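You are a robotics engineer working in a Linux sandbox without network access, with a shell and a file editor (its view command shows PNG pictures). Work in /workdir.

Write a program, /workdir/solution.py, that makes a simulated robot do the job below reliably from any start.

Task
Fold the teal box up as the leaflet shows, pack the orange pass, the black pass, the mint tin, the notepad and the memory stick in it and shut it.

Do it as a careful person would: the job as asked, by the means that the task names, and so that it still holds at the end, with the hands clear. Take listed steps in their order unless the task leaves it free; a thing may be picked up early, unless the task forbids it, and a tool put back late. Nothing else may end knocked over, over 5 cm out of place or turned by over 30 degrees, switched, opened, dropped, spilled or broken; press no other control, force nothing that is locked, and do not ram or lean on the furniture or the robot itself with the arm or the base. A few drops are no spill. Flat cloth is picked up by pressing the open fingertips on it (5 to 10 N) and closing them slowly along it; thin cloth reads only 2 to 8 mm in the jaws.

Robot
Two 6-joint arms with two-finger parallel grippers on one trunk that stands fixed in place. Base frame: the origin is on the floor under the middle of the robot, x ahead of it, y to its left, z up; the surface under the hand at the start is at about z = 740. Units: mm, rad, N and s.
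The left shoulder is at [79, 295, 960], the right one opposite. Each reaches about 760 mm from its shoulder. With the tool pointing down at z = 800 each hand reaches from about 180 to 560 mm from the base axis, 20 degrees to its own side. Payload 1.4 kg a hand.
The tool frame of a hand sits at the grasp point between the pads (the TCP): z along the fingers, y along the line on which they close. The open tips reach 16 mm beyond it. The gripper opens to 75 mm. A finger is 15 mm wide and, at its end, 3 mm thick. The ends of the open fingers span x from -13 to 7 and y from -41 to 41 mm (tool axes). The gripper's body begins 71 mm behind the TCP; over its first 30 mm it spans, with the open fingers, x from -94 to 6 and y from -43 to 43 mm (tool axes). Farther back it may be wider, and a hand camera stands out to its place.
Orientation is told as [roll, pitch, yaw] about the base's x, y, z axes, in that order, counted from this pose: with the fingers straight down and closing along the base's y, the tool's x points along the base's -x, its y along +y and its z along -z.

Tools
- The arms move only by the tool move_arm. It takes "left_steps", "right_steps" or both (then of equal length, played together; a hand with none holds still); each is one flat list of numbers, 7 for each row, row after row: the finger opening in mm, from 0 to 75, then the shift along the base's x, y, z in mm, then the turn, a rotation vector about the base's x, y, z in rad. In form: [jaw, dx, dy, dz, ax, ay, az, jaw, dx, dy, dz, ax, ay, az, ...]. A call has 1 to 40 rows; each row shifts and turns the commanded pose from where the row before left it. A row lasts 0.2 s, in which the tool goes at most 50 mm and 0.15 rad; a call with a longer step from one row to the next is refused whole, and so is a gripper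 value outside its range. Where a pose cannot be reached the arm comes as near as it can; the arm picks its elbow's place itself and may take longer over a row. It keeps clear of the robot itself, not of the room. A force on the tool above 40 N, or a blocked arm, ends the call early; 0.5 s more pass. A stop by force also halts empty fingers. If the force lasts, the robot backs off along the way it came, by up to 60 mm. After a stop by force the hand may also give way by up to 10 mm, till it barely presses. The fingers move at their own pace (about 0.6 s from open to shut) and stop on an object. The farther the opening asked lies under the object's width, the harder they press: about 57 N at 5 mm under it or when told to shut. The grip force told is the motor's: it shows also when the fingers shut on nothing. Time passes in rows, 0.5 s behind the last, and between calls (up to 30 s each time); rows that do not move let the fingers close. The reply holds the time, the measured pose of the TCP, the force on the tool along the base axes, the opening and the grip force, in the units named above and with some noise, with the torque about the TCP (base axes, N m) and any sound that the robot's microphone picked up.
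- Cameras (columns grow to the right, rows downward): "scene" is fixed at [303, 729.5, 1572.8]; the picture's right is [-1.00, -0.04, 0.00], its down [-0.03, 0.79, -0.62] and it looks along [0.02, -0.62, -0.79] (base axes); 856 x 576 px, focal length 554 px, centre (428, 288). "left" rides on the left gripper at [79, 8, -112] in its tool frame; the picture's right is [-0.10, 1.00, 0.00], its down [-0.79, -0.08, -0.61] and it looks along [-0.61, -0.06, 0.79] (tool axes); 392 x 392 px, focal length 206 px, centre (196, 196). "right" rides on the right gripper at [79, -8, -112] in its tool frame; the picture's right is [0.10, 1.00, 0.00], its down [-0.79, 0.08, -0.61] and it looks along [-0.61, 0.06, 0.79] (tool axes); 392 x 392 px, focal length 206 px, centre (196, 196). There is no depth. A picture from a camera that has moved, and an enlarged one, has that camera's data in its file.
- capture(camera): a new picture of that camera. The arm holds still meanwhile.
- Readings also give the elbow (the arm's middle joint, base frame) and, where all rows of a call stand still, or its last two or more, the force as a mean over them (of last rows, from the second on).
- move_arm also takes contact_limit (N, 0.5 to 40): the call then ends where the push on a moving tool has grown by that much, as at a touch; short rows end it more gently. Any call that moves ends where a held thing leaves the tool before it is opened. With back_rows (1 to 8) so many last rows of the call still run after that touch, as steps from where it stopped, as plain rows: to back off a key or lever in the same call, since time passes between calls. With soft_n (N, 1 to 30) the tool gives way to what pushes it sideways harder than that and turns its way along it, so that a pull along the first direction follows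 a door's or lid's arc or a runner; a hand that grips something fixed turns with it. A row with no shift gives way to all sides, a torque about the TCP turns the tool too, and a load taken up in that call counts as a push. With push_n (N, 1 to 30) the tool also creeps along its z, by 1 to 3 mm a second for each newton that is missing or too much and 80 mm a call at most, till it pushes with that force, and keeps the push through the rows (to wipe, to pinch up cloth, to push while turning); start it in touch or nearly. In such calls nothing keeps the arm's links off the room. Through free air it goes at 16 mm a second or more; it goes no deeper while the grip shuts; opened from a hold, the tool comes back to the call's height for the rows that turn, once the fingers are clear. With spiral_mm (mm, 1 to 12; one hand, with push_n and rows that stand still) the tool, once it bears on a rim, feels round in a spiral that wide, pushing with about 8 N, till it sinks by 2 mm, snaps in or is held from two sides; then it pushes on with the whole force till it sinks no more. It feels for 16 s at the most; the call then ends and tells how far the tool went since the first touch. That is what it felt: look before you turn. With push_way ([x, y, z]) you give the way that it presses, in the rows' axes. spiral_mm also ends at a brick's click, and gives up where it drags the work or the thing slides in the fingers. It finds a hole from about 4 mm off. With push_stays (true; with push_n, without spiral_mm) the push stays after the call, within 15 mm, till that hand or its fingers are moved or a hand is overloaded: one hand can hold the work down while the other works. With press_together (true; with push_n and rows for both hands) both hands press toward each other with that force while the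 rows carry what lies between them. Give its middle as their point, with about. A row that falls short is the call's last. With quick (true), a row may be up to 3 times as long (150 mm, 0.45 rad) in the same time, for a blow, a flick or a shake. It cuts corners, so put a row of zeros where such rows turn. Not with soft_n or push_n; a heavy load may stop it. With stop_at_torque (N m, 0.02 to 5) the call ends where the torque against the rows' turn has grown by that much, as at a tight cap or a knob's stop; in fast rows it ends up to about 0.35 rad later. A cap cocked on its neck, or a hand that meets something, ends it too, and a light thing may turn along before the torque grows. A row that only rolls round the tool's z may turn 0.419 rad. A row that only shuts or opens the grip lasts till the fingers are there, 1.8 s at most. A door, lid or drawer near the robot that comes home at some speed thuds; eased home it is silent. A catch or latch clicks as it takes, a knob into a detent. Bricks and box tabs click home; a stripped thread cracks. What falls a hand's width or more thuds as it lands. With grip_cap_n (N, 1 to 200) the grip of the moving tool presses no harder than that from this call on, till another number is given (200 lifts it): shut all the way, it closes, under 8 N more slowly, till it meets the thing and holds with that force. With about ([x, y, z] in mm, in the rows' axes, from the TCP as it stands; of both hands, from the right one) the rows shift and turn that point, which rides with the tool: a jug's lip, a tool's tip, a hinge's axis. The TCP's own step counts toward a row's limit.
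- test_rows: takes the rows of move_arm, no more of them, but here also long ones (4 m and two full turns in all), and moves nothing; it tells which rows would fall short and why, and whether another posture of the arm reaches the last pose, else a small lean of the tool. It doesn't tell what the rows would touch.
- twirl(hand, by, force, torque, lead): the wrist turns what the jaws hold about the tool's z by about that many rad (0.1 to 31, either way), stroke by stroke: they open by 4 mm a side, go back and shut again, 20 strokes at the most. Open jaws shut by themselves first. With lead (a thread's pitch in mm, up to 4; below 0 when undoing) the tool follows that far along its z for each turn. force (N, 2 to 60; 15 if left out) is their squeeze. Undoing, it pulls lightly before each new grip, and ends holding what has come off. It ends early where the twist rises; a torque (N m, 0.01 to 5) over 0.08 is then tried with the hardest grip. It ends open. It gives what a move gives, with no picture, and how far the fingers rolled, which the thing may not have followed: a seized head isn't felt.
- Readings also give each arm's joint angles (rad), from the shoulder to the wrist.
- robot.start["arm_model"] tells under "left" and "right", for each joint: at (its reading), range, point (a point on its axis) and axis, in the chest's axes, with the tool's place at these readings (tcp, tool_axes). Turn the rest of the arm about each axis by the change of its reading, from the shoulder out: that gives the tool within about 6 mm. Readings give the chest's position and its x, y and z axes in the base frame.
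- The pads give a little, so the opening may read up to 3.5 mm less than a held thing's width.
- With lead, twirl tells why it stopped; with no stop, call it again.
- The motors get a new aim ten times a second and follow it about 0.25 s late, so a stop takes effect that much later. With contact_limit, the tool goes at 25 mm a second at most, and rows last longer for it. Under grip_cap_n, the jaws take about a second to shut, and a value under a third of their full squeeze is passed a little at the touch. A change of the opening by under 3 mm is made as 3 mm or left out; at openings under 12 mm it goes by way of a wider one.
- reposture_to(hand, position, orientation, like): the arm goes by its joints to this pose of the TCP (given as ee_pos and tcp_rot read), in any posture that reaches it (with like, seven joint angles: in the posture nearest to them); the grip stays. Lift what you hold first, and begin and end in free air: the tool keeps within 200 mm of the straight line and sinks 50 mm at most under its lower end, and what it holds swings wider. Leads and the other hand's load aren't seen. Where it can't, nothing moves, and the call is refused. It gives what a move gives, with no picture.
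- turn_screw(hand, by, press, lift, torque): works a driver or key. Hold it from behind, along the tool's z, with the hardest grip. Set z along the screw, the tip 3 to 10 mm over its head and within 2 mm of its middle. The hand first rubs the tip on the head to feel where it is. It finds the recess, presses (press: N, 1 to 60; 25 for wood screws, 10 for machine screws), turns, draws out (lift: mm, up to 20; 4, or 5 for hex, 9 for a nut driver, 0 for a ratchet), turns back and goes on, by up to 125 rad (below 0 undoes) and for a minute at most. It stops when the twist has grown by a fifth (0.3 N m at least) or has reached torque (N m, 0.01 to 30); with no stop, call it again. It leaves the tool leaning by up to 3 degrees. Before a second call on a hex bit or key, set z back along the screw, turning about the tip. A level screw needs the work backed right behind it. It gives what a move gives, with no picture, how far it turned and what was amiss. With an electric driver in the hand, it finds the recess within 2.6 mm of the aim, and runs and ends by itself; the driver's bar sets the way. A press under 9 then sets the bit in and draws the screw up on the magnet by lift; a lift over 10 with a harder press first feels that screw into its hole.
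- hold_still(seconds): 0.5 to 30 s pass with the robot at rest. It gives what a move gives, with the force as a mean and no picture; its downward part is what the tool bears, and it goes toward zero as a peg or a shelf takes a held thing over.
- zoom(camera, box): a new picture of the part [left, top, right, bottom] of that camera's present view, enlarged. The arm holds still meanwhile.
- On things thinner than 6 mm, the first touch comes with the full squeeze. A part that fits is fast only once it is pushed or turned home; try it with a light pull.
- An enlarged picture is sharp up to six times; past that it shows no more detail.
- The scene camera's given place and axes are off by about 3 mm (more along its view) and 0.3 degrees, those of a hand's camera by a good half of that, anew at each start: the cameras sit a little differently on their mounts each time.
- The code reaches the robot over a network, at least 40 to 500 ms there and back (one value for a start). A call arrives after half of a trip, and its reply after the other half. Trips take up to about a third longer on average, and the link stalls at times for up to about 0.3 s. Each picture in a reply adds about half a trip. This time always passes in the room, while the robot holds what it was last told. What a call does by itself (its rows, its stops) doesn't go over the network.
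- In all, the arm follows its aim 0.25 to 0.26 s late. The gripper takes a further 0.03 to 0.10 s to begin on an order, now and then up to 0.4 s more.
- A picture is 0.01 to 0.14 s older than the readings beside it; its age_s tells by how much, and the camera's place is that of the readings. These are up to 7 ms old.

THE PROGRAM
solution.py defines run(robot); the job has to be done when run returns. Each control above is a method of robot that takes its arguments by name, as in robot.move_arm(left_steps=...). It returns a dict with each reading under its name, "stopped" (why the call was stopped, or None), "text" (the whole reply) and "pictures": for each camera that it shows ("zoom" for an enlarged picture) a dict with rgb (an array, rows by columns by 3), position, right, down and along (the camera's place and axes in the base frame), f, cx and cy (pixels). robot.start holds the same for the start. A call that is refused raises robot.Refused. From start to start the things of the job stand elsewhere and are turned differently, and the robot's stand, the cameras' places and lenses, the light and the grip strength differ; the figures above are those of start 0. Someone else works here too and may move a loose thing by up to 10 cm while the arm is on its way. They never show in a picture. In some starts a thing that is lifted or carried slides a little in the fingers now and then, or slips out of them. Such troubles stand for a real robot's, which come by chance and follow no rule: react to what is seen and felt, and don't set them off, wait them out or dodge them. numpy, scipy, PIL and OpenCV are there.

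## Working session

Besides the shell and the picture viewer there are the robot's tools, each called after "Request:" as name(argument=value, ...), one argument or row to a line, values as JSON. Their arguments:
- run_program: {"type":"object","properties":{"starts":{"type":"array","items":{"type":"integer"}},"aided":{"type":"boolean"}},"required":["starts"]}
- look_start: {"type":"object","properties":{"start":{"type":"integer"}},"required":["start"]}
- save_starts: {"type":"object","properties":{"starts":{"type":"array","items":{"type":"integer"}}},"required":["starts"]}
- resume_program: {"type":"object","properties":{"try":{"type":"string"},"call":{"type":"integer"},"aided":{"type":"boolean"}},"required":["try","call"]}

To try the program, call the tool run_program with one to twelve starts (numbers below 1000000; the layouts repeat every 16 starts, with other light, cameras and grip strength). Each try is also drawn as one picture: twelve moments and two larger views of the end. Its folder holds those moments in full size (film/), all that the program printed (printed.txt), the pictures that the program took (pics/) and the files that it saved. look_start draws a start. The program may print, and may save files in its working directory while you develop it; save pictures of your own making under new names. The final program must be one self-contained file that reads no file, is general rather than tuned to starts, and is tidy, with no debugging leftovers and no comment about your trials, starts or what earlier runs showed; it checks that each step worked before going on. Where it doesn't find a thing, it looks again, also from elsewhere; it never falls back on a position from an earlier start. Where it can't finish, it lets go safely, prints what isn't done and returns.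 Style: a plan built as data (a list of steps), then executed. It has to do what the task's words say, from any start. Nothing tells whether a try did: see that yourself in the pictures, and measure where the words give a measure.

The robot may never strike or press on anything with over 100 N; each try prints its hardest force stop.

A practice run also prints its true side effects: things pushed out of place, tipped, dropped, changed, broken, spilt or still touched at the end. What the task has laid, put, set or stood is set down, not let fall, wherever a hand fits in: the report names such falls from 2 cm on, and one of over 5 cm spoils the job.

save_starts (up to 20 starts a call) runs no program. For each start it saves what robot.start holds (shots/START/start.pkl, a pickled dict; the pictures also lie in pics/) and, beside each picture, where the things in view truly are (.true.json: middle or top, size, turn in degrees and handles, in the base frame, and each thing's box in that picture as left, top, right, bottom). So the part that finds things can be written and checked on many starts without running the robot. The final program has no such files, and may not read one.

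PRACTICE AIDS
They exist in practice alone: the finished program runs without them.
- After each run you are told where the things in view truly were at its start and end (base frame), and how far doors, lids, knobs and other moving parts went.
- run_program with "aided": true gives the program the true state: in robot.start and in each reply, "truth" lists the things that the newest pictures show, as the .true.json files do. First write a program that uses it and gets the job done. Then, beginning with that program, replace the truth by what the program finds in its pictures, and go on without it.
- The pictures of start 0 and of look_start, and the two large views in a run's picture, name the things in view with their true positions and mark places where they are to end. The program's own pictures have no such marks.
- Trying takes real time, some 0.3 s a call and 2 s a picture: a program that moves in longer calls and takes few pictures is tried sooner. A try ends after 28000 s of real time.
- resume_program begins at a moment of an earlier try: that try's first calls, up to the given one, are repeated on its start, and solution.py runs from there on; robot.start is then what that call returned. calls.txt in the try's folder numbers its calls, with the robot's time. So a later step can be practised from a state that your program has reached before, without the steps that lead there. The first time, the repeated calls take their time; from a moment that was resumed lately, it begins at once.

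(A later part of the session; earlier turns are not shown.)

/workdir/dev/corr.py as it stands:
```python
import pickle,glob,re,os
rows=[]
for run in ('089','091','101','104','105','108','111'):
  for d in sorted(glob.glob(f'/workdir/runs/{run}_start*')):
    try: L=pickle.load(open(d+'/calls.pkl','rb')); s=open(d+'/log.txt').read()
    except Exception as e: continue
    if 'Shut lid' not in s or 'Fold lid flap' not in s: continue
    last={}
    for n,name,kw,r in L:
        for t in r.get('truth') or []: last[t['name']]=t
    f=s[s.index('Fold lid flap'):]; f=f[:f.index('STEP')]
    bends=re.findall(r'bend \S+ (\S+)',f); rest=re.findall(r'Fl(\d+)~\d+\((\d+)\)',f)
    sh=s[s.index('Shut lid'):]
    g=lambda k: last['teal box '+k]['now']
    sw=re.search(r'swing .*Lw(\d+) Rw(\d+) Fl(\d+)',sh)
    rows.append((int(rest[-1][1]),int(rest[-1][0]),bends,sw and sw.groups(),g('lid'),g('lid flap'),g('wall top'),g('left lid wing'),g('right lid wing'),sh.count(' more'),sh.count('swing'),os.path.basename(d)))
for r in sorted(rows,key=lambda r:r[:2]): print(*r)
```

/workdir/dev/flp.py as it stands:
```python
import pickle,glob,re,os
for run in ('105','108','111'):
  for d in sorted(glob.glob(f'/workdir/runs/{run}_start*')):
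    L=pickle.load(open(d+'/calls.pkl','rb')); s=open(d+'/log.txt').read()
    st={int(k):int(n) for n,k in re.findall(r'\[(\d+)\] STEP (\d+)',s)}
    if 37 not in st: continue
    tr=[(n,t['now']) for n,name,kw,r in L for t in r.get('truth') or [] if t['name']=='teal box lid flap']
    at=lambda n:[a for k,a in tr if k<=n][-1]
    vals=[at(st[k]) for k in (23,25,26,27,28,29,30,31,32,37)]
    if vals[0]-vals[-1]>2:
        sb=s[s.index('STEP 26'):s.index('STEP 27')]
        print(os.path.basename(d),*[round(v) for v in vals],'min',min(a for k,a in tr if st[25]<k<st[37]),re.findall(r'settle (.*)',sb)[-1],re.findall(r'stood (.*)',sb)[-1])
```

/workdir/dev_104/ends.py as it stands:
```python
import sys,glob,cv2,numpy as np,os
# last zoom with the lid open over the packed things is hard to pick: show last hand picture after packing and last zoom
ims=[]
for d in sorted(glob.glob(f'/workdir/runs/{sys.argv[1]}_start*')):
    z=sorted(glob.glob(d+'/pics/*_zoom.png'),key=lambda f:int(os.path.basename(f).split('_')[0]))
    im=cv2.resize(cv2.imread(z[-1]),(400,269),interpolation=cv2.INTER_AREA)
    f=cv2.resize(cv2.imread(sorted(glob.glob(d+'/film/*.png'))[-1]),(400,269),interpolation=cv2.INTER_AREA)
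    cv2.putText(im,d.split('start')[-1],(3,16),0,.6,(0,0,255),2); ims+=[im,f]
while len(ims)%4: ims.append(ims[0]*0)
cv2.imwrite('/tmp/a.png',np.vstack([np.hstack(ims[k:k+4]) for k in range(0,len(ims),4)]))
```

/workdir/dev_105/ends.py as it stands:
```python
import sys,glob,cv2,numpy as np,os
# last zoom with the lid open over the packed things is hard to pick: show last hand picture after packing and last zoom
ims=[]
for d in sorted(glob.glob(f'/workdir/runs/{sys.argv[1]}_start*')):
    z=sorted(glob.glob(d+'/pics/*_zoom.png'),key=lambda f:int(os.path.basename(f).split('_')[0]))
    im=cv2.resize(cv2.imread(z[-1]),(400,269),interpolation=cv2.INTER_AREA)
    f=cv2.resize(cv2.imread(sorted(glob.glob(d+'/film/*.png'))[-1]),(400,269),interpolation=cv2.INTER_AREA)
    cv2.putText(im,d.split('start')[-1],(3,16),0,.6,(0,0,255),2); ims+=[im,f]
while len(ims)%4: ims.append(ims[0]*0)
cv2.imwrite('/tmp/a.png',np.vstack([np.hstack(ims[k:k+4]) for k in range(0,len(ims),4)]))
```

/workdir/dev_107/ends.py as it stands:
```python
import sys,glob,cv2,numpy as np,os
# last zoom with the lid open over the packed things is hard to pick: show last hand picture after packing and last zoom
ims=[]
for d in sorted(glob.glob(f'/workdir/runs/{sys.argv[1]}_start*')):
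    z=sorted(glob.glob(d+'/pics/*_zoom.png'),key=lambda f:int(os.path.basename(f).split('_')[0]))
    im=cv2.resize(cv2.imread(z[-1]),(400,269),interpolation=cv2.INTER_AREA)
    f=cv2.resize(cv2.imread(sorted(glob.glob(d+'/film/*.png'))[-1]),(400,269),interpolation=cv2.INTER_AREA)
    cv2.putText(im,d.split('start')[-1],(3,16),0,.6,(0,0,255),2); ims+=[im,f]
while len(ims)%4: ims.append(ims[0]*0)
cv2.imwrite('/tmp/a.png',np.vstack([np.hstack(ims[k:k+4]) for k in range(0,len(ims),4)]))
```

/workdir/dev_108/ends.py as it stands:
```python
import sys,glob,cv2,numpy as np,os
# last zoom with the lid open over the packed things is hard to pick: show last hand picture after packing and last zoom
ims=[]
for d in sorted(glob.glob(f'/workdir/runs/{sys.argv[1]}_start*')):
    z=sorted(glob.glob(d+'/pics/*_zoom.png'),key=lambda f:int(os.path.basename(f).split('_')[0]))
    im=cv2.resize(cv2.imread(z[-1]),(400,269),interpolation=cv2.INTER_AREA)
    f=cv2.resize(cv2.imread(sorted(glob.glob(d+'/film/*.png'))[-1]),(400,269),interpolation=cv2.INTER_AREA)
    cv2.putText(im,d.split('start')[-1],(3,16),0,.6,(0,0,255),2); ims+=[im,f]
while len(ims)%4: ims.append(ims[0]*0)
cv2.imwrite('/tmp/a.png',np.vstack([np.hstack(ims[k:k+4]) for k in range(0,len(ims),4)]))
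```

Request:
run_program(
  starts=[368,369,370,371,372,373,374,375,377,378,379,382],
  aided=true,
)

```text
start 368: the program ran to its end; ended at 1328 s after 681 calls; force stops 0; side effects: none; picture: runs/112_start368/film.png
truly, at the start (base frame, mm): teal box middle [365.0, -128.0, 741.0], turned -2.0 degrees; orange pass middle [271.0, -389.0, 748.0], turned -129.0 degrees; teal box inside top [365.0, -126.0, 743.0], turned -2.0 degrees; black pass middle [449.0, -418.0, 748.0], turned 164.0 degrees; mint tin middle [298.0, 353.0, 749.0], turned -4.0 degrees; notepad middle [403.0, 476.0, 749.0], turned -64.0 degrees; memory stick middle [384.0, 349.0, 749.0], turned 103.0 degrees; teal box left side middle [232.0, -122.0, 741.0], turned to 0.0 degrees (shut 90.0, open 0.0); teal box back wall middle [370.0, -9.0, 741.0], turned to -0.0 degrees (shut 90.0, open 0.0); teal box lid middle [374.0, 104.0, 741.0], turned to 0.0 degrees (shut 90.0, open 0.0); teal box left lid wing middle [252.0, 112.0, 741.0], turned to 0.0 degrees (shut 90.0, open 0.0); teal box left back ear middle [237.0, -5.0, 741.0], turned to 0.0 degrees (shut 90.0, open 0.0); teal box front wall middle [360.0, -246.0, 741.0], turned to -0.0 degrees (shut 90.0, open 0.0); teal box lid flap middle [379.0, 212.0, 741.0], turned to 0.0 degrees (shut 90.0, open 0.0); teal box left front ear middle [227.0, -239.0, 741.0], turned to -0.0 degrees (shut 90.0, open 0.0); teal box wall top middle [358.0, -276.0, 741.0], turned to -0.0 degrees (shut 90.0, open 0.0)
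truly, at the end (base frame, mm): green lanyard head middle [300.0, -789.0, 795.0], turned -90.0 degrees; teal box wall top middle [356.0, -148.0, 795.0], turned to 90.4 degrees (shut 90.0, open 0.0); teal box front wall middle [356.0, -151.0, 768.0], turned to 89.5 degrees (shut 90.0, open 0.0); teal box inner wall middle [356.0, -144.0, 768.0], turned to 88.9 degrees (shut 90.0, open 0.0); teal box lid flap middle [356.0, -139.0, 767.0], turned to 85.8 degrees (shut 90.0, open 0.0); pass sleeve middle [200.0, -861.0, 784.0], turned -90.0 degrees
truly, parts that move: teal box left side turns from 90 (shut) to 0 (open) degrees: 0 at the start, 0 to 160.5 on the way, 90.5 at the end; teal box back wall turns from 90 (shut) to 0 (open) degrees: -0 at the start, -0.1 to 87.9 on the way, 87.9 at the end; teal box lid turns from 90 (shut) to 0 (open) degrees: 0 at the start, -1.8 to 94.2 on the way, 94 at the end; teal box left lid wing turns from 90 (shut) to 0 (open) degrees: 0 at the start, 0 to 160 on the way, 90.9 at the end; teal box left back ear turns from 90 (shut) to 0 (open) degrees: 0 at the start, -77.1 to 153.1 on the way, 90.8 at the end; teal box front wall turns from 90 (shut) to 0 (open) degrees: -0 at the start, -0.1 to 90.6 on the way, 89.5 at the end; teal box lid flap turns from 90 (shut) to 0 (open) degrees: 0 at the start, 0 to 133.7 on the way, 85.8 at the end; teal box left front ear turns from 90 (shut) to 0 (open) degrees: -0 at the start, -77.2 to 138.1 on the way, 89.6 at the end

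start 369: the program ran to its end; ended at 1631 s after 817 calls; force stops 0; side effects: none; picture: runs/112_start369/film.png
truly, at the start (base frame, mm): teal box middle [402.0, -4.0, 741.0], turned -7.0 degrees; orange pass middle [357.0, -342.0, 748.0], turned 148.0 degrees; teal box inside top [402.0, -2.0, 743.0], turned -7.0 degrees; black pass middle [553.0, -266.0, 748.0], turned 24.0 degrees; mint tin middle [296.0, 429.0, 749.0], turned -62.0 degrees; notepad middle [418.0, 425.0, 749.0], turned 90.0 degrees; teal box lid middle [432.0, 225.0, 741.0], turned to 0.0 degrees (shut 90.0, open 0.0); teal box left lid wing middle [310.0, 245.0, 741.0], turned to 0.0 degrees (shut 90.0, open 0.0); teal box lid flap middle [446.0, 333.0, 741.0], turned to 0.0 degrees (shut 90.0, open 0.0); teal box back wall middle [417.0, 113.0, 741.0], turned to -0.0 degrees (shut 90.0, open 0.0); teal box left back ear middle [285.0, 130.0, 741.0], turned to 0.0 degrees (shut 90.0, open 0.0); green lanyard head middle [300.0, -689.0, 795.0], turned -90.0 degrees; teal box right lid wing middle [554.0, 213.0, 741.0], turned to 0.0 degrees (shut 90.0, open 0.0); teal box right back ear middle [549.0, 96.0, 741.0], turned to 0.0 degrees (shut 90.0, open 0.0); teal box left side middle [270.0, 13.0, 741.0], turned to 0.0 degrees (shut 90.0, open 0.0); long lanyard rest middle [291.0, -765.0, 765.0], turned -90.0 degrees
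truly, at the end (base frame, mm): teal box middle [363.0, -38.0, 741.0], turned -10.0 degrees; green lanyard head middle [300.0, -689.0, 795.0], turned -90.0 degrees; pass sleeve middle [200.0, -761.0, 784.0], turned -90.0 degrees; long lanyard rest middle [291.0, -765.0, 765.0], turned -90.0 degrees; teal box wall top middle [347.0, -125.0, 795.0], turned to 90.3 degrees (shut 90.0, open 0.0); teal box front wall middle [347.0, -129.0, 768.0], turned to 89.5 degrees (shut 90.0, open 0.0); teal box inner wall middle [348.0, -121.0, 768.0], turned to 89.0 degrees (shut 90.0, open 0.0); teal box lid flap middle [349.0, -117.0, 767.0], turned to 85.9 degrees (shut 90.0, open 0.0)
truly, parts that move: teal box lid turns from 90 (shut) to 0 (open) degrees: 0 at the start, -1.6 to 94.3 on the way, 93.9 at the end; teal box left lid wing turns from 90 (shut) to 0 (open) degrees: 0 at the start, 0 to 155.9 on the way, 89.5 at the end; teal box lid flap turns from 90 (shut) to 0 (open) degrees: 0 at the start, 0 to 133 on the way, 85.9 at the end; teal box back wall turns from 90 (shut) to 0 (open) degrees: -0 at the start, -0.1 to 87.7 on the way, 87.7 at the end; teal box left back ear turns from 90 (shut) to 0 (open) degrees: 0 at the start, -49.4 to 155.1 on the way, 90 at the end; teal box right lid wing turns from 90 (shut) to 0 (open) degrees: 0 at the start, 0 to 153.9 on the way, 91.2 at the end; teal box right back ear turns from 90 (shut) to 0 (open) degrees: 0 at the start, -76.6 to 167.6 on the way, 90.2 at the end; teal box left side turns from 90 (shut) to 0 (open) degrees: 0 at the start, 0 to 152.1 on the way, 90.4 at the end

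start 370: the program ran to its end; ended at 1644 s after 762 calls; force stops 0; side effects: none; picture: runs/112_start370/film.png
truly, at the start (base frame, mm): teal box middle [419.0, -103.0, 741.0], turned -3.0 degrees; orange pass middle [321.0, -409.0, 748.0], turned 29.0 degrees; teal box inside top [419.0, -102.0, 743.0], turned -3.0 degrees; black pass middle [567.0, -400.0, 748.0], turned 39.0 degrees; mint tin middle [531.0, 318.0, 749.0], turned 171.0 degrees; notepad middle [352.0, 313.0, 749.0], turned 52.0 degrees; memory stick middle [613.0, 414.0, 749.0], turned 155.0 degrees; teal box left side middle [286.0, -97.0, 741.0], turned to 0.0 degrees (shut 90.0, open 0.0); teal box left front ear middle [280.0, -214.0, 741.0], turned to -0.0 degrees (shut 90.0, open 0.0); teal box front wall middle [413.0, -222.0, 741.0], turned to -0.0 degrees (shut 90.0, open 0.0); teal box left back ear middle [292.0, 21.0, 741.0], turned to 0.0 degrees (shut 90.0, open 0.0); teal box wall top middle [411.0, -251.0, 741.0], turned to -0.0 degrees (shut 90.0, open 0.0); teal box inner wall middle [410.0, -281.0, 741.0], turned to -0.0 degrees (shut 90.0, open 0.0); teal box back wall middle [425.0, 15.0, 741.0], turned to -0.0 degrees (shut 90.0, open 0.0); teal box right side middle [552.0, -110.0, 741.0], turned to 0.0 degrees (shut 90.0, open 0.0); teal box right front ear middle [545.0, -228.0, 741.0], turned to -0.0 degrees (shut 90.0, open 0.0)
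truly, at the end (base frame, mm): teal box middle [397.0, 21.0, 741.0], turned 9.0 degrees; green lanyard head middle [350.0, -789.0, 795.0], turned -90.0 degrees; teal box left back ear middle [308.0, 96.0, 768.0], turned to 90.2 degrees (shut 90.0, open 0.0); teal box back wall middle [383.0, 112.0, 768.0], turned to 87.8 degrees (shut 90.0, open 0.0)
truly, parts that move: teal box left side turns from 90 (shut) to 0 (open) degrees: 0 at the start, 0 to 160.6 on the way, 90.5 at the end; teal box left front ear turns from 90 (shut) to 0 (open) degrees: -0 at the start, -77.5 to 143.8 on the way, 89.6 at the end; teal box front wall turns from 90 (shut) to 0 (open) degrees: -0 at the start, -0.1 to 90.5 on the way, 89.5 at the end; teal box left back ear turns from 90 (shut) to 0 (open) degrees: 0 at the start, -77.5 to 156.8 on the way, 90.2 at the end; teal box wall top turns from 90 (shut) to 0 (open) degrees: -0 at the start, -0 to 100.6 on the way, 86.6 at the end; teal box inner wall turns from 90 (shut) to 0 (open) degrees: -0 at the start, -0 to 110.8 on the way, 92.6 at the end; teal box back wall turns from 90 (shut) to 0 (open) degrees: -0 at the start, -0.1 to 90.6 on the way, 87.8 at the end; teal box right side turns from 90 (shut) to 0 (open) degrees: 0 at the start, 0 to 160.5 on the way, 90.5 at the end

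start 371: the program ran to its end; ended at 1544 s after 706 calls; force stops 0; side effects: none; picture: runs/112_start371/film.png
truly, at the start (base frame, mm): teal box middle [374.0, -178.0, 741.0], turned 15.0 degrees; orange pass middle [288.0, -488.0, 748.0], turned 118.0 degrees; teal box inside top [374.0, -176.0, 743.0], turned 15.0 degrees; black pass middle [593.0, -508.0, 748.0], turned 126.0 degrees; mint tin middle [272.0, 257.0, 749.0], turned 60.0 degrees; notepad middle [374.0, 344.0, 749.0], turned 155.0 degrees; memory stick middle [613.0, 230.0, 749.0], turned 9.0 degrees; teal box left side middle [245.0, -211.0, 741.0], turned to 0.0 degrees (shut 90.0, open 0.0); teal box left front ear middle [275.0, -325.0, 741.0], turned to -0.0 degrees (shut 90.0, open 0.0); teal box front wall middle [404.0, -292.0, 741.0], turned to -0.0 degrees (shut 90.0, open 0.0); teal box wall top middle [412.0, -321.0, 741.0], turned to -0.0 degrees (shut 90.0, open 0.0); teal box inner wall middle [419.0, -349.0, 741.0], turned to -0.0 degrees (shut 90.0, open 0.0); teal box lid middle [315.0, 46.0, 741.0], turned to 0.0 degrees (shut 90.0, open 0.0); teal box left back ear middle [216.0, -98.0, 741.0], turned to 0.0 degrees (shut 90.0, open 0.0); teal box lid flap middle [288.0, 151.0, 741.0], turned to 0.0 degrees (shut 90.0, open 0.0); teal box back wall middle [344.0, -63.0, 741.0], turned to -0.0 degrees (shut 90.0, open 0.0)
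truly, at the end (base frame, mm): teal box middle [385.0, -64.0, 741.0], turned 1.0 degrees; teal box wall top middle [387.0, -153.0, 795.0], turned to 90.1 degrees (shut 90.0, open 0.0); teal box front wall middle [387.0, -156.0, 768.0], turned to 89.5 degrees (shut 90.0, open 0.0); teal box inner wall middle [387.0, -149.0, 768.0], turned to 89.1 degrees (shut 90.0, open 0.0); teal box lid flap middle [387.0, -145.0, 766.0], turned to 85.6 degrees (shut 90.0, open 0.0)
truly, parts that move: teal box left side turns from 90 (shut) to 0 (open) degrees: 0 at the start, 0 to 159.9 on the way, 90.5 at the end; teal box left front ear turns from 90 (shut) to 0 (open) degrees: -0 at the start, -73.5 to 138.1 on the way, 89.6 at the end; teal box front wall turns from 90 (shut) to 0 (open) degrees: -0 at the start, -0.1 to 90.5 on the way, 89.5 at the end; teal box wall top turns from 90 (shut) to 0 (open) degrees: -0 at the start, -0 to 98.3 on the way, 90.1 at the end; teal box inner wall turns from 90 (shut) to 0 (open) degrees: -0 at the start, -0.1 to 110.3 on the way, 89.1 at the end; teal box lid turns from 90 (shut) to 0 (open) degrees: 0 at the start, -1.7 to 94.3 on the way, 94.2 at the end; teal box left back ear turns from 90 (shut) to 0 (open) degrees: 0 at the start, -75 to 152.3 on the way, 90.4 at the end; teal box lid flap turns from 90 (shut) to 0 (open) degrees: 0 at the start, 0 to 131.4 on the way, 85.6 at the end

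start 372: the program ran to its end; ended at 1786 s after 858 calls; force stops 0; side effects: none; picture: runs/112_start372/film.png
truly, at the start (base frame, mm): teal box middle [522.0, -85.0, 741.0], turned 32.0 degrees; orange pass middle [418.0, -334.0, 748.0], turned 51.0 degrees; teal box inside top [521.0, -84.0, 743.0], turned 32.0 degrees; black pass middle [631.0, -383.0, 748.0], turned 0.0 degrees; mint tin middle [536.0, 287.0, 749.0], turned -44.0 degrees; notepad middle [651.0, 494.0, 749.0], turned -43.0 degrees; memory stick middle [446.0, 491.0, 749.0], turned 15.0 degrees; green lanyard head middle [450.0, -739.0, 795.0], turned -90.0 degrees; teal box left front ear middle [470.0, -255.0, 741.0], turned to -0.0 degrees (shut 90.0, open 0.0); long lanyard rest middle [441.0, -815.0, 765.0], turned -90.0 degrees; teal box left side middle [408.0, -155.0, 741.0], turned to 0.0 degrees (shut 90.0, open 0.0); teal box lid flap middle [344.0, 204.0, 741.0], turned to 0.0 degrees (shut 90.0, open 0.0); teal box inner wall middle [615.0, -236.0, 741.0], turned to -0.0 degrees (shut 90.0, open 0.0); teal box wall top middle [599.0, -211.0, 741.0], turned to -0.0 degrees (shut 90.0, open 0.0); teal box front wall middle [584.0, -186.0, 741.0], turned to -0.0 degrees (shut 90.0, open 0.0)
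truly, at the end (base frame, mm): green lanyard head middle [450.0, -739.0, 795.0], turned -90.0 degrees; pass sleeve middle [350.0, -811.0, 784.0], turned -90.0 degrees
truly, parts that move: teal box left front ear turns from 90 (shut) to 0 (open) degrees: -0 at the start, -72.3 to 140.6 on the way, 89.6 at the end; teal box left side turns from 90 (shut) to 0 (open) degrees: 0 at the start, 0 to 160 on the way, 90.5 at the end; teal box lid flap turns from 90 (shut) to 0 (open) degrees: 0 at the start, 0 to 127.8 on the way, 86.5 at the end; teal box inner wall turns from 90 (shut) to 0 (open) degrees: -0 at the start, -0.1 to 109.9 on the way, 88.5 at the end; teal box wall top turns from 90 (shut) to 0 (open) degrees: -0 at the start, -0 to 107.6 on the way, 90.8 at the end; teal box front wall turns from 90 (shut) to 0 (open) degrees: -0 at the start, -0.1 to 90.6 on the way, 89.5 at the end; teal box right lid wing turns from 90 (shut) to 0 (open) degrees: 0 at the start, 0 to 155.4 on the way, 92.4 at the end; teal box lid turns from 90 (shut) to 0 (open) degrees: -0 at the start, -1.6 to 93.3 on the way, 93.3 at the end

start 373: the program ran to its end; ended at 1447 s after 703 calls; force stops 0; side effects: none; picture: runs/112_start373/film.png
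truly, at the start (base frame, mm): teal box middle [357.0, -60.0, 741.0], turned 4.0 degrees; orange pass middle [246.0, -398.0, 748.0], turned 159.0 degrees; teal box inside top [357.0, -59.0, 743.0], turned 4.0 degrees; black pass middle [498.0, -349.0, 748.0], turned 16.0 degrees; mint tin middle [267.0, 475.0, 749.0], turned -72.0 degrees; notepad middle [470.0, 320.0, 749.0], turned 128.0 degrees; memory stick middle [345.0, 509.0, 749.0], turned 81.0 degrees; teal box lid flap middle [336.0, 279.0, 741.0], turned to 0.0 degrees (shut 90.0, open 0.0); teal box lid middle [343.0, 170.0, 741.0], turned to 0.0 degrees (shut 90.0, open 0.0); teal box right lid wing middle [465.0, 182.0, 741.0], turned to 0.0 degrees (shut 90.0, open 0.0); teal box left lid wing middle [220.0, 166.0, 741.0], turned to 0.0 degrees (shut 90.0, open 0.0); teal box back wall middle [350.0, 58.0, 741.0], turned to -0.0 degrees (shut 90.0, open 0.0); teal box right back ear middle [483.0, 65.0, 741.0], turned to 0.0 degrees (shut 90.0, open 0.0); teal box inner wall middle [369.0, -238.0, 741.0], turned to -0.0 degrees (shut 90.0, open 0.0); teal box left back ear middle [217.0, 48.0, 741.0], turned to 0.0 degrees (shut 90.0, open 0.0); teal box wall top middle [367.0, -208.0, 741.0], turned to -0.0 degrees (shut 90.0, open 0.0)
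truly, at the end (base frame, mm): teal box middle [396.0, -68.0, 741.0], turned 3.0 degrees; green lanyard head middle [250.0, -739.0, 795.0], turned -90.0 degrees; teal box wall top middle [400.0, -156.0, 794.0], turned to 91.4 degrees (shut 90.0, open 0.0); teal box front wall middle [400.0, -159.0, 768.0], turned to 89.5 degrees (shut 90.0, open 0.0); teal box inner wall middle [399.0, -152.0, 768.0], turned to 87.8 degrees (shut 90.0, open 0.0); teal box lid flap middle [399.0, -148.0, 771.0], turned to 86.9 degrees (shut 90.0, open 0.0); long lanyard rest middle [241.0, -815.0, 765.0], turned -90.0 degrees
truly, parts that move: teal box lid flap turns from 90 (shut) to 0 (open) degrees: 0 at the start, 0 to 135.7 on the way, 86.9 at the end; teal box lid turns from 90 (shut) to 0 (open) degrees: 0 at the start, -1.8 to 93 on the way, 92.8 at the end; teal box right lid wing turns from 90 (shut) to 0 (open) degrees: 0 at the start, 0 to 159.4 on the way, 94.8 at the end; teal box left lid wing turns from 90 (shut) to 0 (open) degrees: 0 at the start, 0 to 158.1 on the way, 90.7 at the end; teal box back wall turns from 90 (shut) to 0 (open) degrees: -0 at the start, -0.1 to 87.7 on the way, 87.7 at the end; teal box right back ear turns from 90 (shut) to 0 (open) degrees: 0 at the start, -49.1 to 166.5 on the way, 90.9 at the end; teal box inner wall turns from 90 (shut) to 0 (open) degrees: -0 at the start, -0 to 107.1 on the way, 87.8 at the end; teal box left back ear turns from 90 (shut) to 0 (open) degrees: 0 at the start, -75.4 to 154.2 on the way, 90.7 at the end

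start 374: the program ran to its end; ended at 1671 s after 829 calls; force stops 0; side effects: none; picture: runs/112_start374/film.png
truly, at the start (base frame, mm): teal box middle [509.0, 59.0, 741.0], turned 13.0 degrees; orange pass middle [446.0, -266.0, 748.0], turned 48.0 degrees; teal box inside top [508.0, 60.0, 743.0], turned 13.0 degrees; black pass middle [682.0, -235.0, 748.0], turned -95.0 degrees; mint tin middle [541.0, 587.0, 749.0], turned -12.0 degrees; notepad middle [449.0, 536.0, 749.0], turned -7.0 degrees; memory stick middle [704.0, 374.0, 749.0], turned 113.0 degrees; teal box left lid wing middle [336.0, 259.0, 741.0], turned to 0.0 degrees (shut 90.0, open 0.0); teal box left back ear middle [352.0, 143.0, 741.0], turned to 0.0 degrees (shut 90.0, open 0.0); teal box lid middle [456.0, 284.0, 741.0], turned to 0.0 degrees (shut 90.0, open 0.0); teal box back wall middle [482.0, 174.0, 741.0], turned to -0.0 degrees (shut 90.0, open 0.0); teal box lid flap middle [431.0, 389.0, 741.0], turned to 0.0 degrees (shut 90.0, open 0.0); teal box left side middle [379.0, 28.0, 741.0], turned to 0.0 degrees (shut 90.0, open 0.0); green lanyard head middle [450.0, -689.0, 795.0], turned -90.0 degrees; teal box right lid wing middle [575.0, 315.0, 741.0], turned to 0.0 degrees (shut 90.0, open 0.0); teal box right back ear middle [611.0, 203.0, 741.0], turned to 0.0 degrees (shut 90.0, open 0.0)
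truly, at the end (base frame, mm): teal box middle [487.0, -15.0, 741.0], turned -13.0 degrees; green lanyard head middle [450.0, -689.0, 795.0], turned -90.0 degrees; pass sleeve middle [350.0, -761.0, 784.0], turned -90.0 degrees; long lanyard rest middle [441.0, -765.0, 765.0], turned -90.0 degrees
truly, parts that move: teal box left lid wing turns from 90 (shut) to 0 (open) degrees: 0 at the start, 0 to 155.5 on the way, 90.6 at the end; teal box left back ear turns from 90 (shut) to 0 (open) degrees: 0 at the start, -48.9 to 155.5 on the way, 91.4 at the end; teal box lid turns from 90 (shut) to 0 (open) degrees: 0 at the start, -1.6 to 93.1 on the way, 92.9 at the end; teal box back wall turns from 90 (shut) to 0 (open) degrees: -0 at the start, -0.1 to 88 on the way, 87.8 at the end; teal box lid flap turns from 90 (shut) to 0 (open) degrees: 0 at the start, 0 to 132.6 on the way, 86.9 at the end; teal box left side turns from 90 (shut) to 0 (open) degrees: 0 at the start, 0 to 152 on the way, 91.4 at the end; teal box right lid wing turns from 90 (shut) to 0 (open) degrees: 0 at the start, 0 to 155.1 on the way, 92.3 at the end; teal box right back ear turns from 90 (shut) to 0 (open) degrees: 0 at the start, -75.4 to 169 on the way, 91.2 at the end

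start 375: the program ran to its end; ended at 1823 s after 747 calls; force stops 1, the hardest at 40 N; side effects: none; picture: runs/112_start375/film.png
truly, at the start (base frame, mm): teal box middle [475.0, -81.0, 741.0], turned -1.0 degrees; orange pass middle [337.0, -441.0, 748.0], turned 43.0 degrees; teal box inside top [475.0, -80.0, 743.0], turned -1.0 degrees; black pass middle [495.0, -419.0, 748.0], turned 125.0 degrees; mint tin middle [306.0, 386.0, 749.0], turned -19.0 degrees; notepad middle [485.0, 536.0, 749.0], turned 55.0 degrees; memory stick middle [650.0, 455.0, 749.0], turned 15.0 degrees; teal box left front ear middle [340.0, -196.0, 741.0], turned to -0.0 degrees (shut 90.0, open 0.0); teal box inner wall middle [472.0, -259.0, 741.0], turned to -0.0 degrees (shut 90.0, open 0.0); green lanyard head middle [350.0, -739.0, 795.0], turned -90.0 degrees; teal box wall top middle [472.0, -229.0, 741.0], turned to -0.0 degrees (shut 90.0, open 0.0); teal box front wall middle [473.0, -200.0, 741.0], turned to -0.0 degrees (shut 90.0, open 0.0); teal box lid flap middle [482.0, 258.0, 741.0], turned to 0.0 degrees (shut 90.0, open 0.0); teal box left side middle [342.0, -79.0, 741.0], turned to 0.0 degrees (shut 90.0, open 0.0); long lanyard rest middle [341.0, -815.0, 765.0], turned -90.0 degrees; teal box left lid wing middle [357.0, 156.0, 741.0], turned to 0.0 degrees (shut 90.0, open 0.0)
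truly, at the end (base frame, mm): green lanyard head middle [350.0, -739.0, 795.0], turned -90.0 degrees; teal box wall top middle [388.0, -160.0, 795.0], turned to 89.9 degrees (shut 90.0, open 0.0); pass sleeve middle [250.0, -811.0, 784.0], turned -90.0 degrees; teal box front wall middle [387.0, -163.0, 768.0], turned to 89.5 degrees (shut 90.0, open 0.0); teal box inner wall middle [388.0, -156.0, 768.0], turned to 89.4 degrees (shut 90.0, open 0.0); teal box lid flap middle [389.0, -152.0, 766.0], turned to 85.5 degrees (shut 90.0, open 0.0); long lanyard rest middle [341.0, -815.0, 765.0], turned -90.0 degrees
truly, parts that move: teal box left front ear turns from 90 (shut) to 0 (open) degrees: -0 at the start, -73.1 to 139.6 on the way, 89.6 at the end; teal box inner wall turns from 90 (shut) to 0 (open) degrees: -0 at the start, -1.2 to 110.2 on the way, 89.4 at the end; teal box wall top turns from 90 (shut) to 0 (open) degrees: -0 at the start, -0 to 100.8 on the way, 89.9 at the end; teal box front wall turns from 90 (shut) to 0 (open) degrees: -0 at the start, -0.1 to 90.6 on the way, 89.5 at the end; teal box lid flap turns from 90 (shut) to 0 (open) degrees: 0 at the start, 0 to 126 on the way, 85.5 at the end; teal box left side turns from 90 (shut) to 0 (open) degrees: 0 at the start, 0 to 159.6 on the way, 90.8 at the end; teal box left lid wing turns from 90 (shut) to 0 (open) degrees: 0 at the start, 0 to 159.9 on the way, 90.8 at the end; teal box back wall turns from 90 (shut) to 0 (open) degrees: -0 at the start, -0.1 to 87.9 on the way, 87.8 at the end

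start 377: the program ran to its end; ended at 1847 s after 781 calls; force stops 0; side effects: none; picture: runs/112_start377/film.png
truly, at the start (base frame, mm): teal box middle [445.0, -4.0, 741.0], turned -12.0 degrees; orange pass middle [350.0, -358.0, 748.0], turned -114.0 degrees; teal box inside top [445.0, -2.0, 743.0], turned -12.0 degrees; black pass middle [497.0, -427.0, 748.0], turned 24.0 degrees; mint tin middle [320.0, 384.0, 749.0], turned 46.0 degrees; notepad middle [396.0, 506.0, 749.0], turned 95.0 degrees; memory stick middle [506.0, 429.0, 749.0], turned 133.0 degrees; teal box left lid wing middle [373.0, 251.0, 741.0], turned to 0.0 degrees (shut 90.0, open 0.0); teal box left back ear middle [338.0, 138.0, 741.0], turned to 0.0 degrees (shut 90.0, open 0.0); teal box lid middle [492.0, 222.0, 741.0], turned to 0.0 degrees (shut 90.0, open 0.0); teal box back wall middle [469.0, 112.0, 741.0], turned to -0.0 degrees (shut 90.0, open 0.0); teal box left side middle [314.0, 23.0, 741.0], turned to 0.0 degrees (shut 90.0, open 0.0); teal box lid flap middle [514.0, 328.0, 741.0], turned to 0.0 degrees (shut 90.0, open 0.0); teal box right lid wing middle [613.0, 200.0, 741.0], turned to 0.0 degrees (shut 90.0, open 0.0); teal box inner wall middle [408.0, -178.0, 741.0], turned to -0.0 degrees (shut 90.0, open 0.0); teal box right back ear middle [599.0, 84.0, 741.0], turned to 0.0 degrees (shut 90.0, open 0.0)
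truly, at the end (base frame, mm): green lanyard head middle [350.0, -739.0, 795.0], turned -90.0 degrees; teal box wall top middle [398.0, -118.0, 795.0], turned to 90.3 degrees (shut 90.0, open 0.0); long lanyard rest middle [341.0, -815.0, 765.0], turned -90.0 degrees; teal box front wall middle [398.0, -122.0, 768.0], turned to 89.5 degrees (shut 90.0, open 0.0); teal box inner wall middle [398.0, -114.0, 768.0], turned to 89.0 degrees (shut 90.0, open 0.0); teal box lid flap middle [398.0, -110.0, 767.0], turned to 86.0 degrees (shut 90.0, open 0.0)
truly, parts that move: teal box left lid wing turns from 90 (shut) to 0 (open) degrees: 0 at the start, 0 to 152.9 on the way, 91.1 at the end; teal box left back ear turns from 90 (shut) to 0 (open) degrees: 0 at the start, -78.4 to 153.9 on the way, 91 at the end; teal box lid turns from 90 (shut) to 0 (open) degrees: 0 at the start, -1.7 to 94 on the way, 93.8 at the end; teal box back wall turns from 90 (shut) to 0 (open) degrees: -0 at the start, -0.1 to 88.2 on the way, 88.1 at the end; teal box left side turns from 90 (shut) to 0 (open) degrees: 0 at the start, 0 to 160.9 on the way, 90.5 at the end; teal box lid flap turns from 90 (shut) to 0 (open) degrees: 0 at the start, 0 to 133.3 on the way, 86 at the end; teal box right lid wing turns from 90 (shut) to 0 (open) degrees: 0 at the start, 0 to 155.2 on the way, 92.3 at the end; teal box inner wall turns from 90 (shut) to 0 (open) degrees: -0 at the start, -1.3 to 111.9 on the way, 89 at the end

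start 378: the program ran to its end; ended at 2014 s after 785 calls; force stops 0; side effects: none; picture: runs/112_start378/film.png
truly, at the start (base frame, mm): teal box middle [425.0, 141.0, 741.0], turned 143.0 degrees; orange pass middle [414.0, -241.0, 748.0], turned -172.0 degrees; teal box inside top [424.0, 139.0, 743.0], turned 143.0 degrees; black pass middle [616.0, -221.0, 748.0], turned -101.0 degrees; mint tin middle [332.0, 510.0, 749.0], turned -69.0 degrees; notepad middle [540.0, 431.0, 749.0], turned -12.0 degrees; memory stick middle [427.0, 521.0, 749.0], turned 106.0 degrees; teal box lid middle [285.0, -43.0, 741.0], turned to -0.0 degrees (shut 90.0, open 0.0); teal box back wall middle [354.0, 47.0, 741.0], turned to -0.0 degrees (shut 90.0, open 0.0); teal box right lid wing middle [185.0, 29.0, 741.0], turned to 0.0 degrees (shut 90.0, open 0.0); teal box right front ear middle [391.0, 315.0, 741.0], turned to 0.0 degrees (shut 90.0, open 0.0); teal box right back ear middle [248.0, 128.0, 741.0], turned to 0.0 degrees (shut 90.0, open 0.0); teal box lid flap middle [219.0, -129.0, 741.0], turned to 0.0 degrees (shut 90.0, open 0.0); teal box left lid wing middle [381.0, -120.0, 741.0], turned to 0.0 degrees (shut 90.0, open 0.0); teal box right side middle [319.0, 222.0, 741.0], turned to 0.0 degrees (shut 90.0, open 0.0); teal box left back ear middle [460.0, -33.0, 741.0], turned to 0.0 degrees (shut 90.0, open 0.0)
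truly, at the end (base frame, mm): teal box middle [376.0, 89.0, 741.0], turned 179.0 degrees; teal box inside top [376.0, 87.0, 743.0], turned 179.0 degrees; green lanyard head middle [350.0, -689.0, 795.0], turned -90.0 degrees; pass sleeve middle [250.0, -761.0, 784.0], turned -90.0 degrees; teal box wall top middle [377.0, 177.0, 795.0], turned to 81.2 degrees (shut 90.0, open 0.0); teal box front wall middle [377.0, 180.0, 768.0], turned to 89.5 degrees (shut 90.0, open 0.0); long lanyard rest middle [341.0, -765.0, 765.0], turned -90.0 degrees; teal box inner wall middle [377.0, 173.0, 769.0], turned to 97.9 degrees (shut 90.0, open 0.0); teal box lid flap middle [377.0, 169.0, 766.0], turned to 85.6 degrees (shut 90.0, open 0.0); teal box right side middle [270.0, 90.0, 768.0], turned to 91.0 degrees (shut 90.0, open 0.0); teal box right lid wing middle [274.0, 86.0, 770.0], turned to 90.5 degrees (shut 90.0, open 0.0); teal box lid middle [376.0, 82.0, 791.0], turned to 94.3 degrees (shut 90.0, open 0.0)
truly, parts that move: teal box lid turns from 90 (shut) to 0 (open) degrees: -0 at the start, -1.7 to 94.3 on the way, 94.3 at the end; teal box back wall turns from 90 (shut) to 0 (open) degrees: -0 at the start, -0.1 to 87.9 on the way, 87.9 at the end; teal box right lid wing turns from 90 (shut) to 0 (open) degrees: 0 at the start, 0 to 152.5 on the way, 90.5 at the end; teal box right front ear turns from 90 (shut) to 0 (open) degrees: 0 at the start, -72.6 to 137 on the way, 89.6 at the end; teal box right back ear turns from 90 (shut) to 0 (open) degrees: 0 at the start, -74.5 to 152.4 on the way, 90.4 at the end; teal box lid flap turns from 90 (shut) to 0 (open) degrees: 0 at the start, 0 to 130.5 on the way, 85.6 at the end; teal box left lid wing turns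 from 90 (shut) to 0 (open) degrees: 0 at the start, 0 to 162.6 on the way, 96.9 at the end; teal box right side turns from 90 (shut) to 0 (open) degrees: 0 at the start, 0 to 159.7 on the way, 91 at the end

start 379: the program ran to its end; ended at 1469 s after 689 calls; force stops 0; side effects: none; picture: runs/112_start379/film.png
truly, at the start (base frame, mm): teal box middle [326.0, -21.0, 741.0], turned 3.0 degrees; orange pass middle [248.0, -390.0, 748.0], turned -22.0 degrees; teal box inside top [326.0, -19.0, 743.0], turned 3.0 degrees; black pass middle [375.0, -315.0, 748.0], turned -23.0 degrees; mint tin middle [506.0, 480.0, 749.0], turned 124.0 degrees; notepad middle [488.0, 349.0, 749.0], turned 118.0 degrees; memory stick middle [324.0, 481.0, 749.0], turned 124.0 degrees; teal box left side middle [193.0, -26.0, 741.0], turned to 0.0 degrees (shut 90.0, open 0.0); teal box front wall middle [331.0, -139.0, 741.0], turned to -0.0 degrees (shut 90.0, open 0.0); teal box left front ear middle [198.0, -144.0, 741.0], turned to -0.0 degrees (shut 90.0, open 0.0); teal box wall top middle [332.0, -169.0, 741.0], turned to -0.0 degrees (shut 90.0, open 0.0); teal box inner wall middle [334.0, -198.0, 741.0], turned to -0.0 degrees (shut 90.0, open 0.0); teal box back wall middle [321.0, 98.0, 741.0], turned to -0.0 degrees (shut 90.0, open 0.0); teal box left back ear middle [188.0, 91.0, 741.0], turned to 0.0 degrees (shut 90.0, open 0.0); teal box lid middle [316.0, 210.0, 741.0], turned to 0.0 degrees (shut 90.0, open 0.0); teal box right side middle [459.0, -15.0, 741.0], turned to 0.0 degrees (shut 90.0, open 0.0)
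truly, at the end (base frame, mm): teal box middle [394.0, -10.0, 741.0], turned 0.0 degrees; teal box inside top [394.0, -9.0, 743.0], turned 0.0 degrees; green lanyard head middle [250.0, -689.0, 795.0], turned -90.0 degrees; long lanyard rest middle [241.0, -765.0, 765.0], turned -90.0 degrees; teal box wall top middle [395.0, -99.0, 795.0], turned to 90.4 degrees (shut 90.0, open 0.0)
truly, parts that move: teal box left side turns from 90 (shut) to 0 (open) degrees: 0 at the start, 0 to 152.1 on the way, 90 at the end; teal box front wall turns from 90 (shut) to 0 (open) degrees: -0 at the start, -0.1 to 90.5 on the way, 89.5 at the end; teal box left front ear turns from 90 (shut) to 0 (open) degrees: -0 at the start, -40.5 to 140.5 on the way, 89.6 at the end; teal box wall top turns from 90 (shut) to 0 (open) degrees: -0 at the start, -0 to 101.6 on the way, 90.4 at the end; teal box inner wall turns from 90 (shut) to 0 (open) degrees: -0 at the start, -3.9 to 110.5 on the way, 88.8 at the end; teal box back wall turns from 90 (shut) to 0 (open) degrees: -0 at the start, -0.1 to 38.9 on the way, 38.9 at the end; teal box left back ear turns from 90 (shut) to 0 (open) degrees: 0 at the start, -49.2 to 157.2 on the way, 93.1 at the end; teal box lid turns from 90 (shut) to 0 (open) degrees: 0 at the start, -1.6 to 94 on the way, 93.9 at the end

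start 382: the program ran to its end; ended at 1751 s after 815 calls; force stops 0; side effects: none; picture: runs/112_start382/film.png
truly, at the start (base frame, mm): teal box middle [454.0, 42.0, 741.0], turned -10.0 degrees; orange pass middle [347.0, -234.0, 748.0], turned 11.0 degrees; teal box inside top [454.0, 44.0, 743.0], turned -10.0 degrees; black pass middle [705.0, -250.0, 748.0], turned 34.0 degrees; mint tin middle [535.0, 450.0, 749.0], turned -5.0 degrees; notepad middle [545.0, 578.0, 749.0], turned 167.0 degrees; memory stick middle [340.0, 483.0, 749.0], turned -162.0 degrees; teal box left front ear middle [303.0, -51.0, 741.0], turned to -0.0 degrees (shut 90.0, open 0.0); teal box left side middle [323.0, 65.0, 741.0], turned to 0.0 degrees (shut 90.0, open 0.0); teal box front wall middle [434.0, -74.0, 741.0], turned to -0.0 degrees (shut 90.0, open 0.0); teal box left back ear middle [343.0, 181.0, 741.0], turned to 0.0 degrees (shut 90.0, open 0.0); teal box left lid wing middle [374.0, 295.0, 741.0], turned to 0.0 degrees (shut 90.0, open 0.0); teal box wall top middle [428.0, -104.0, 741.0], turned to -0.0 degrees (shut 90.0, open 0.0); teal box inner wall middle [423.0, -133.0, 741.0], turned to -0.0 degrees (shut 90.0, open 0.0); teal box lid middle [494.0, 270.0, 741.0], turned to 0.0 degrees (shut 90.0, open 0.0); teal box back wall middle [474.0, 159.0, 741.0], turned to -0.0 degrees (shut 90.0, open 0.0)
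truly, at the end (base frame, mm): teal box middle [421.0, 31.0, 741.0], turned -11.0 degrees; teal box inside top [421.0, 33.0, 743.0], turned -11.0 degrees; green lanyard head middle [350.0, -689.0, 795.0], turned -90.0 degrees; pass sleeve middle [250.0, -761.0, 784.0], turned -90.0 degrees; long lanyard rest middle [341.0, -765.0, 765.0], turned -90.0 degrees; pass sleeve middle [250.0, -833.0, 784.0], turned -90.0 degrees
truly, parts that move: teal box left front ear turns from 90 (shut) to 0 (open) degrees: -0 at the start, -78.5 to 136 on the way, 89.6 at the end; teal box left side turns from 90 (shut) to 0 (open) degrees: 0 at the start, 0 to 160.9 on the way, 90.6 at the end; teal box front wall turns from 90 (shut) to 0 (open) degrees: -0 at the start, -0.1 to 90.6 on the way, 89.5 at the end; teal box left back ear turns from 90 (shut) to 0 (open) degrees: 0 at the start, -78.5 to 155.6 on the way, 89.7 at the end; teal box left lid wing turns from 90 (shut) to 0 (open) degrees: 0 at the start, 0 to 153.9 on the way, 90 at the end; teal box wall top turns from 90 (shut) to 0 (open) degrees: -0 at the start, -0 to 101 on the way, 92.5 at the end; teal box inner wall turns from 90 (shut) to 0 (open) degrees: -0 at the start, -1.1 to 104.8 on the way, 86.7 at the end; teal box lid turns from 90 (shut) to 0 (open) degrees: 0 at the start, -1.5 to 94.4 on the way, 94.3 at the end
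```

```bash
cd /workdir/dev; sed -i "s/for run in ('105','108','111')/for run in ('112',)/" flp.py; sed -i "s/for run in ('089','091','101','104','105','108','111')/for run in ('112',)/" corr.py; python3 flp.py; echo; python3 corr.py; grep -h "stood" ../runs/112_start*/log.txt; grep -n "TROUBLE\|STOP\|stopped" ../runs/112_start*/log.txt | cut -c1-220; python3 ends.py 112
```

```text
74 76 ['126.2'] ('91', '94', '74') 94.3 85.5 86.6 90.7 93.8 7 2 112_start370
74 76 ['126.0'] ('91', '93', '74') 94.3 85.5 89.9 90.8 93.1 0 1 112_start375
75 76 ['127.8'] None 93.3 86.5 90.8 90.9 92.4 3 1 112_start372
75 77 ['128.0'] ('90', '92', '75') 93.9 85.9 90.3 89.5 91.2 7 2 112_start369
77 78 ['130.5'] ('97', '90', '77') 94.3 85.6 81.2 96.9 90.5 0 1 112_start378
77 78 ['130.8'] ('91', '92', '77') 93.9 85.9 90.4 91.2 91.9 0 1 112_start379
78 79 ['131.4'] ('91', '95', '78') 94.2 85.6 90.1 91.3 94.9 0 1 112_start371
78 80 ['132.6'] ('91', '92', '78') 92.9 86.9 89.3 90.6 92.3 0 1 112_start374
79 79 ['133.7'] ('91', '93', '79') 94.0 85.8 90.4 90.9 93.3 0 1 112_start368
79 81 ['133.3'] ('91', '92', '79') 93.8 86.0 90.3 91.1 92.3 0 1 112_start377
80 80 ['135.7'] ('90', '94', '80') 94.3 85.4 92.5 90.0 93.4 0 2 112_start382
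80 81 ['135.7'] ('91', '95', '80') 92.8 86.9 91.4 90.7 94.8 0 1 112_start373
[546]   stood [357.0, -61.0] t0 pz[359.0, 32.0, 794.0] Lid9 Rw93 Fl79 T90 [-2. -2.  2.]
[640]   stood [359.0, -59.0] t0 pz[376.0, 31.0, 795.0] Lid8 Lw90 Fl75 T90 [-1. -6.  4.]
[568]   stood [400.0, -7.0] t0 pz[387.0, 83.0, 794.0] Lid10 Rw94 Fl74 T80 [-1. -2.  3.]
[570]   stood [386.0, -68.0] t0 pz[384.0, 23.0, 794.0] Lid11 Fl78 T90 [-1.  1.  1.]
[703]   stood [396.0, -32.0] t0 pz[411.0, 59.0, 795.0] Lid9 Lw91 Fl75 T91 [-2. -2. -1.]
[557]   stood [396.0, -69.0] t0 pz[392.0, 22.0, 794.0] Lid11 Lw91 Fl80 T91 [ 2.  2. -1.]
[673]   stood [406.0, -1.0] t0 pz[434.0, 87.0, 794.0] Lid8 Lw91 Fl78 T89 [-4. -9.  1.]
[588]   stood [361.0, -65.0] t0 pz[377.0, 25.0, 795.0] Lid9 Fl74 T90 [-1. -1.  1.]
[644]   stood [396.0, -31.0] t0 pz[394.0, 60.0, 794.0] Lid11 Rw92 Fl79 T90 [-2. -1.  3.]
[634]   stood [352.0, 89.0] t0 pz[350.0, -2.0, 794.0] Lid11 Rw90 Fl77 T81 [2. 3. 1.]
[553]   stood [394.0, -12.0] t0 pz[394.0, 80.0, 794.0] Lid10 Rw92 Fl77 T90 [-1. -0.  1.]
[644]   stood [394.0, 35.0] t0 pz[412.0, 126.0, 794.0] Lid8 Lw90 Fl80 T90 [ 4. -7.  1.]
../runs/112_start369/log.txt:22:[71] TROUBLE the memory stick slipped out
../runs/112_start373/log.txt:218:[612] TROUBLE the notepad may have moved
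../runs/112_start375/log.txt:32:[96] STOP stopped in row 10 (right hand): the force on the tool passed its limit at 40 N (the readings are from after the stop); the commanded pose is now the measured one []
../runs/112_start375/log.txt:33:[96] TROUBLE an arm was stopped (stopped in row 10 (right hand): the force on the tool passed its limit at 40 N (the readings are from after the stop); the commanded pose is now the measur
../runs/112_start375/log.txt:229:[633] TROUBLE the mint tin may have moved
../runs/112_start382/log.txt:36:[100] STOP None ["right row 6 (row 6: the arm would meet the robot's body; short by 3.0 mm and 0.0 rad)"]
../runs/112_start382/log.txt:37:[100] TROUBLE an arm was stopped (out of reach)
```

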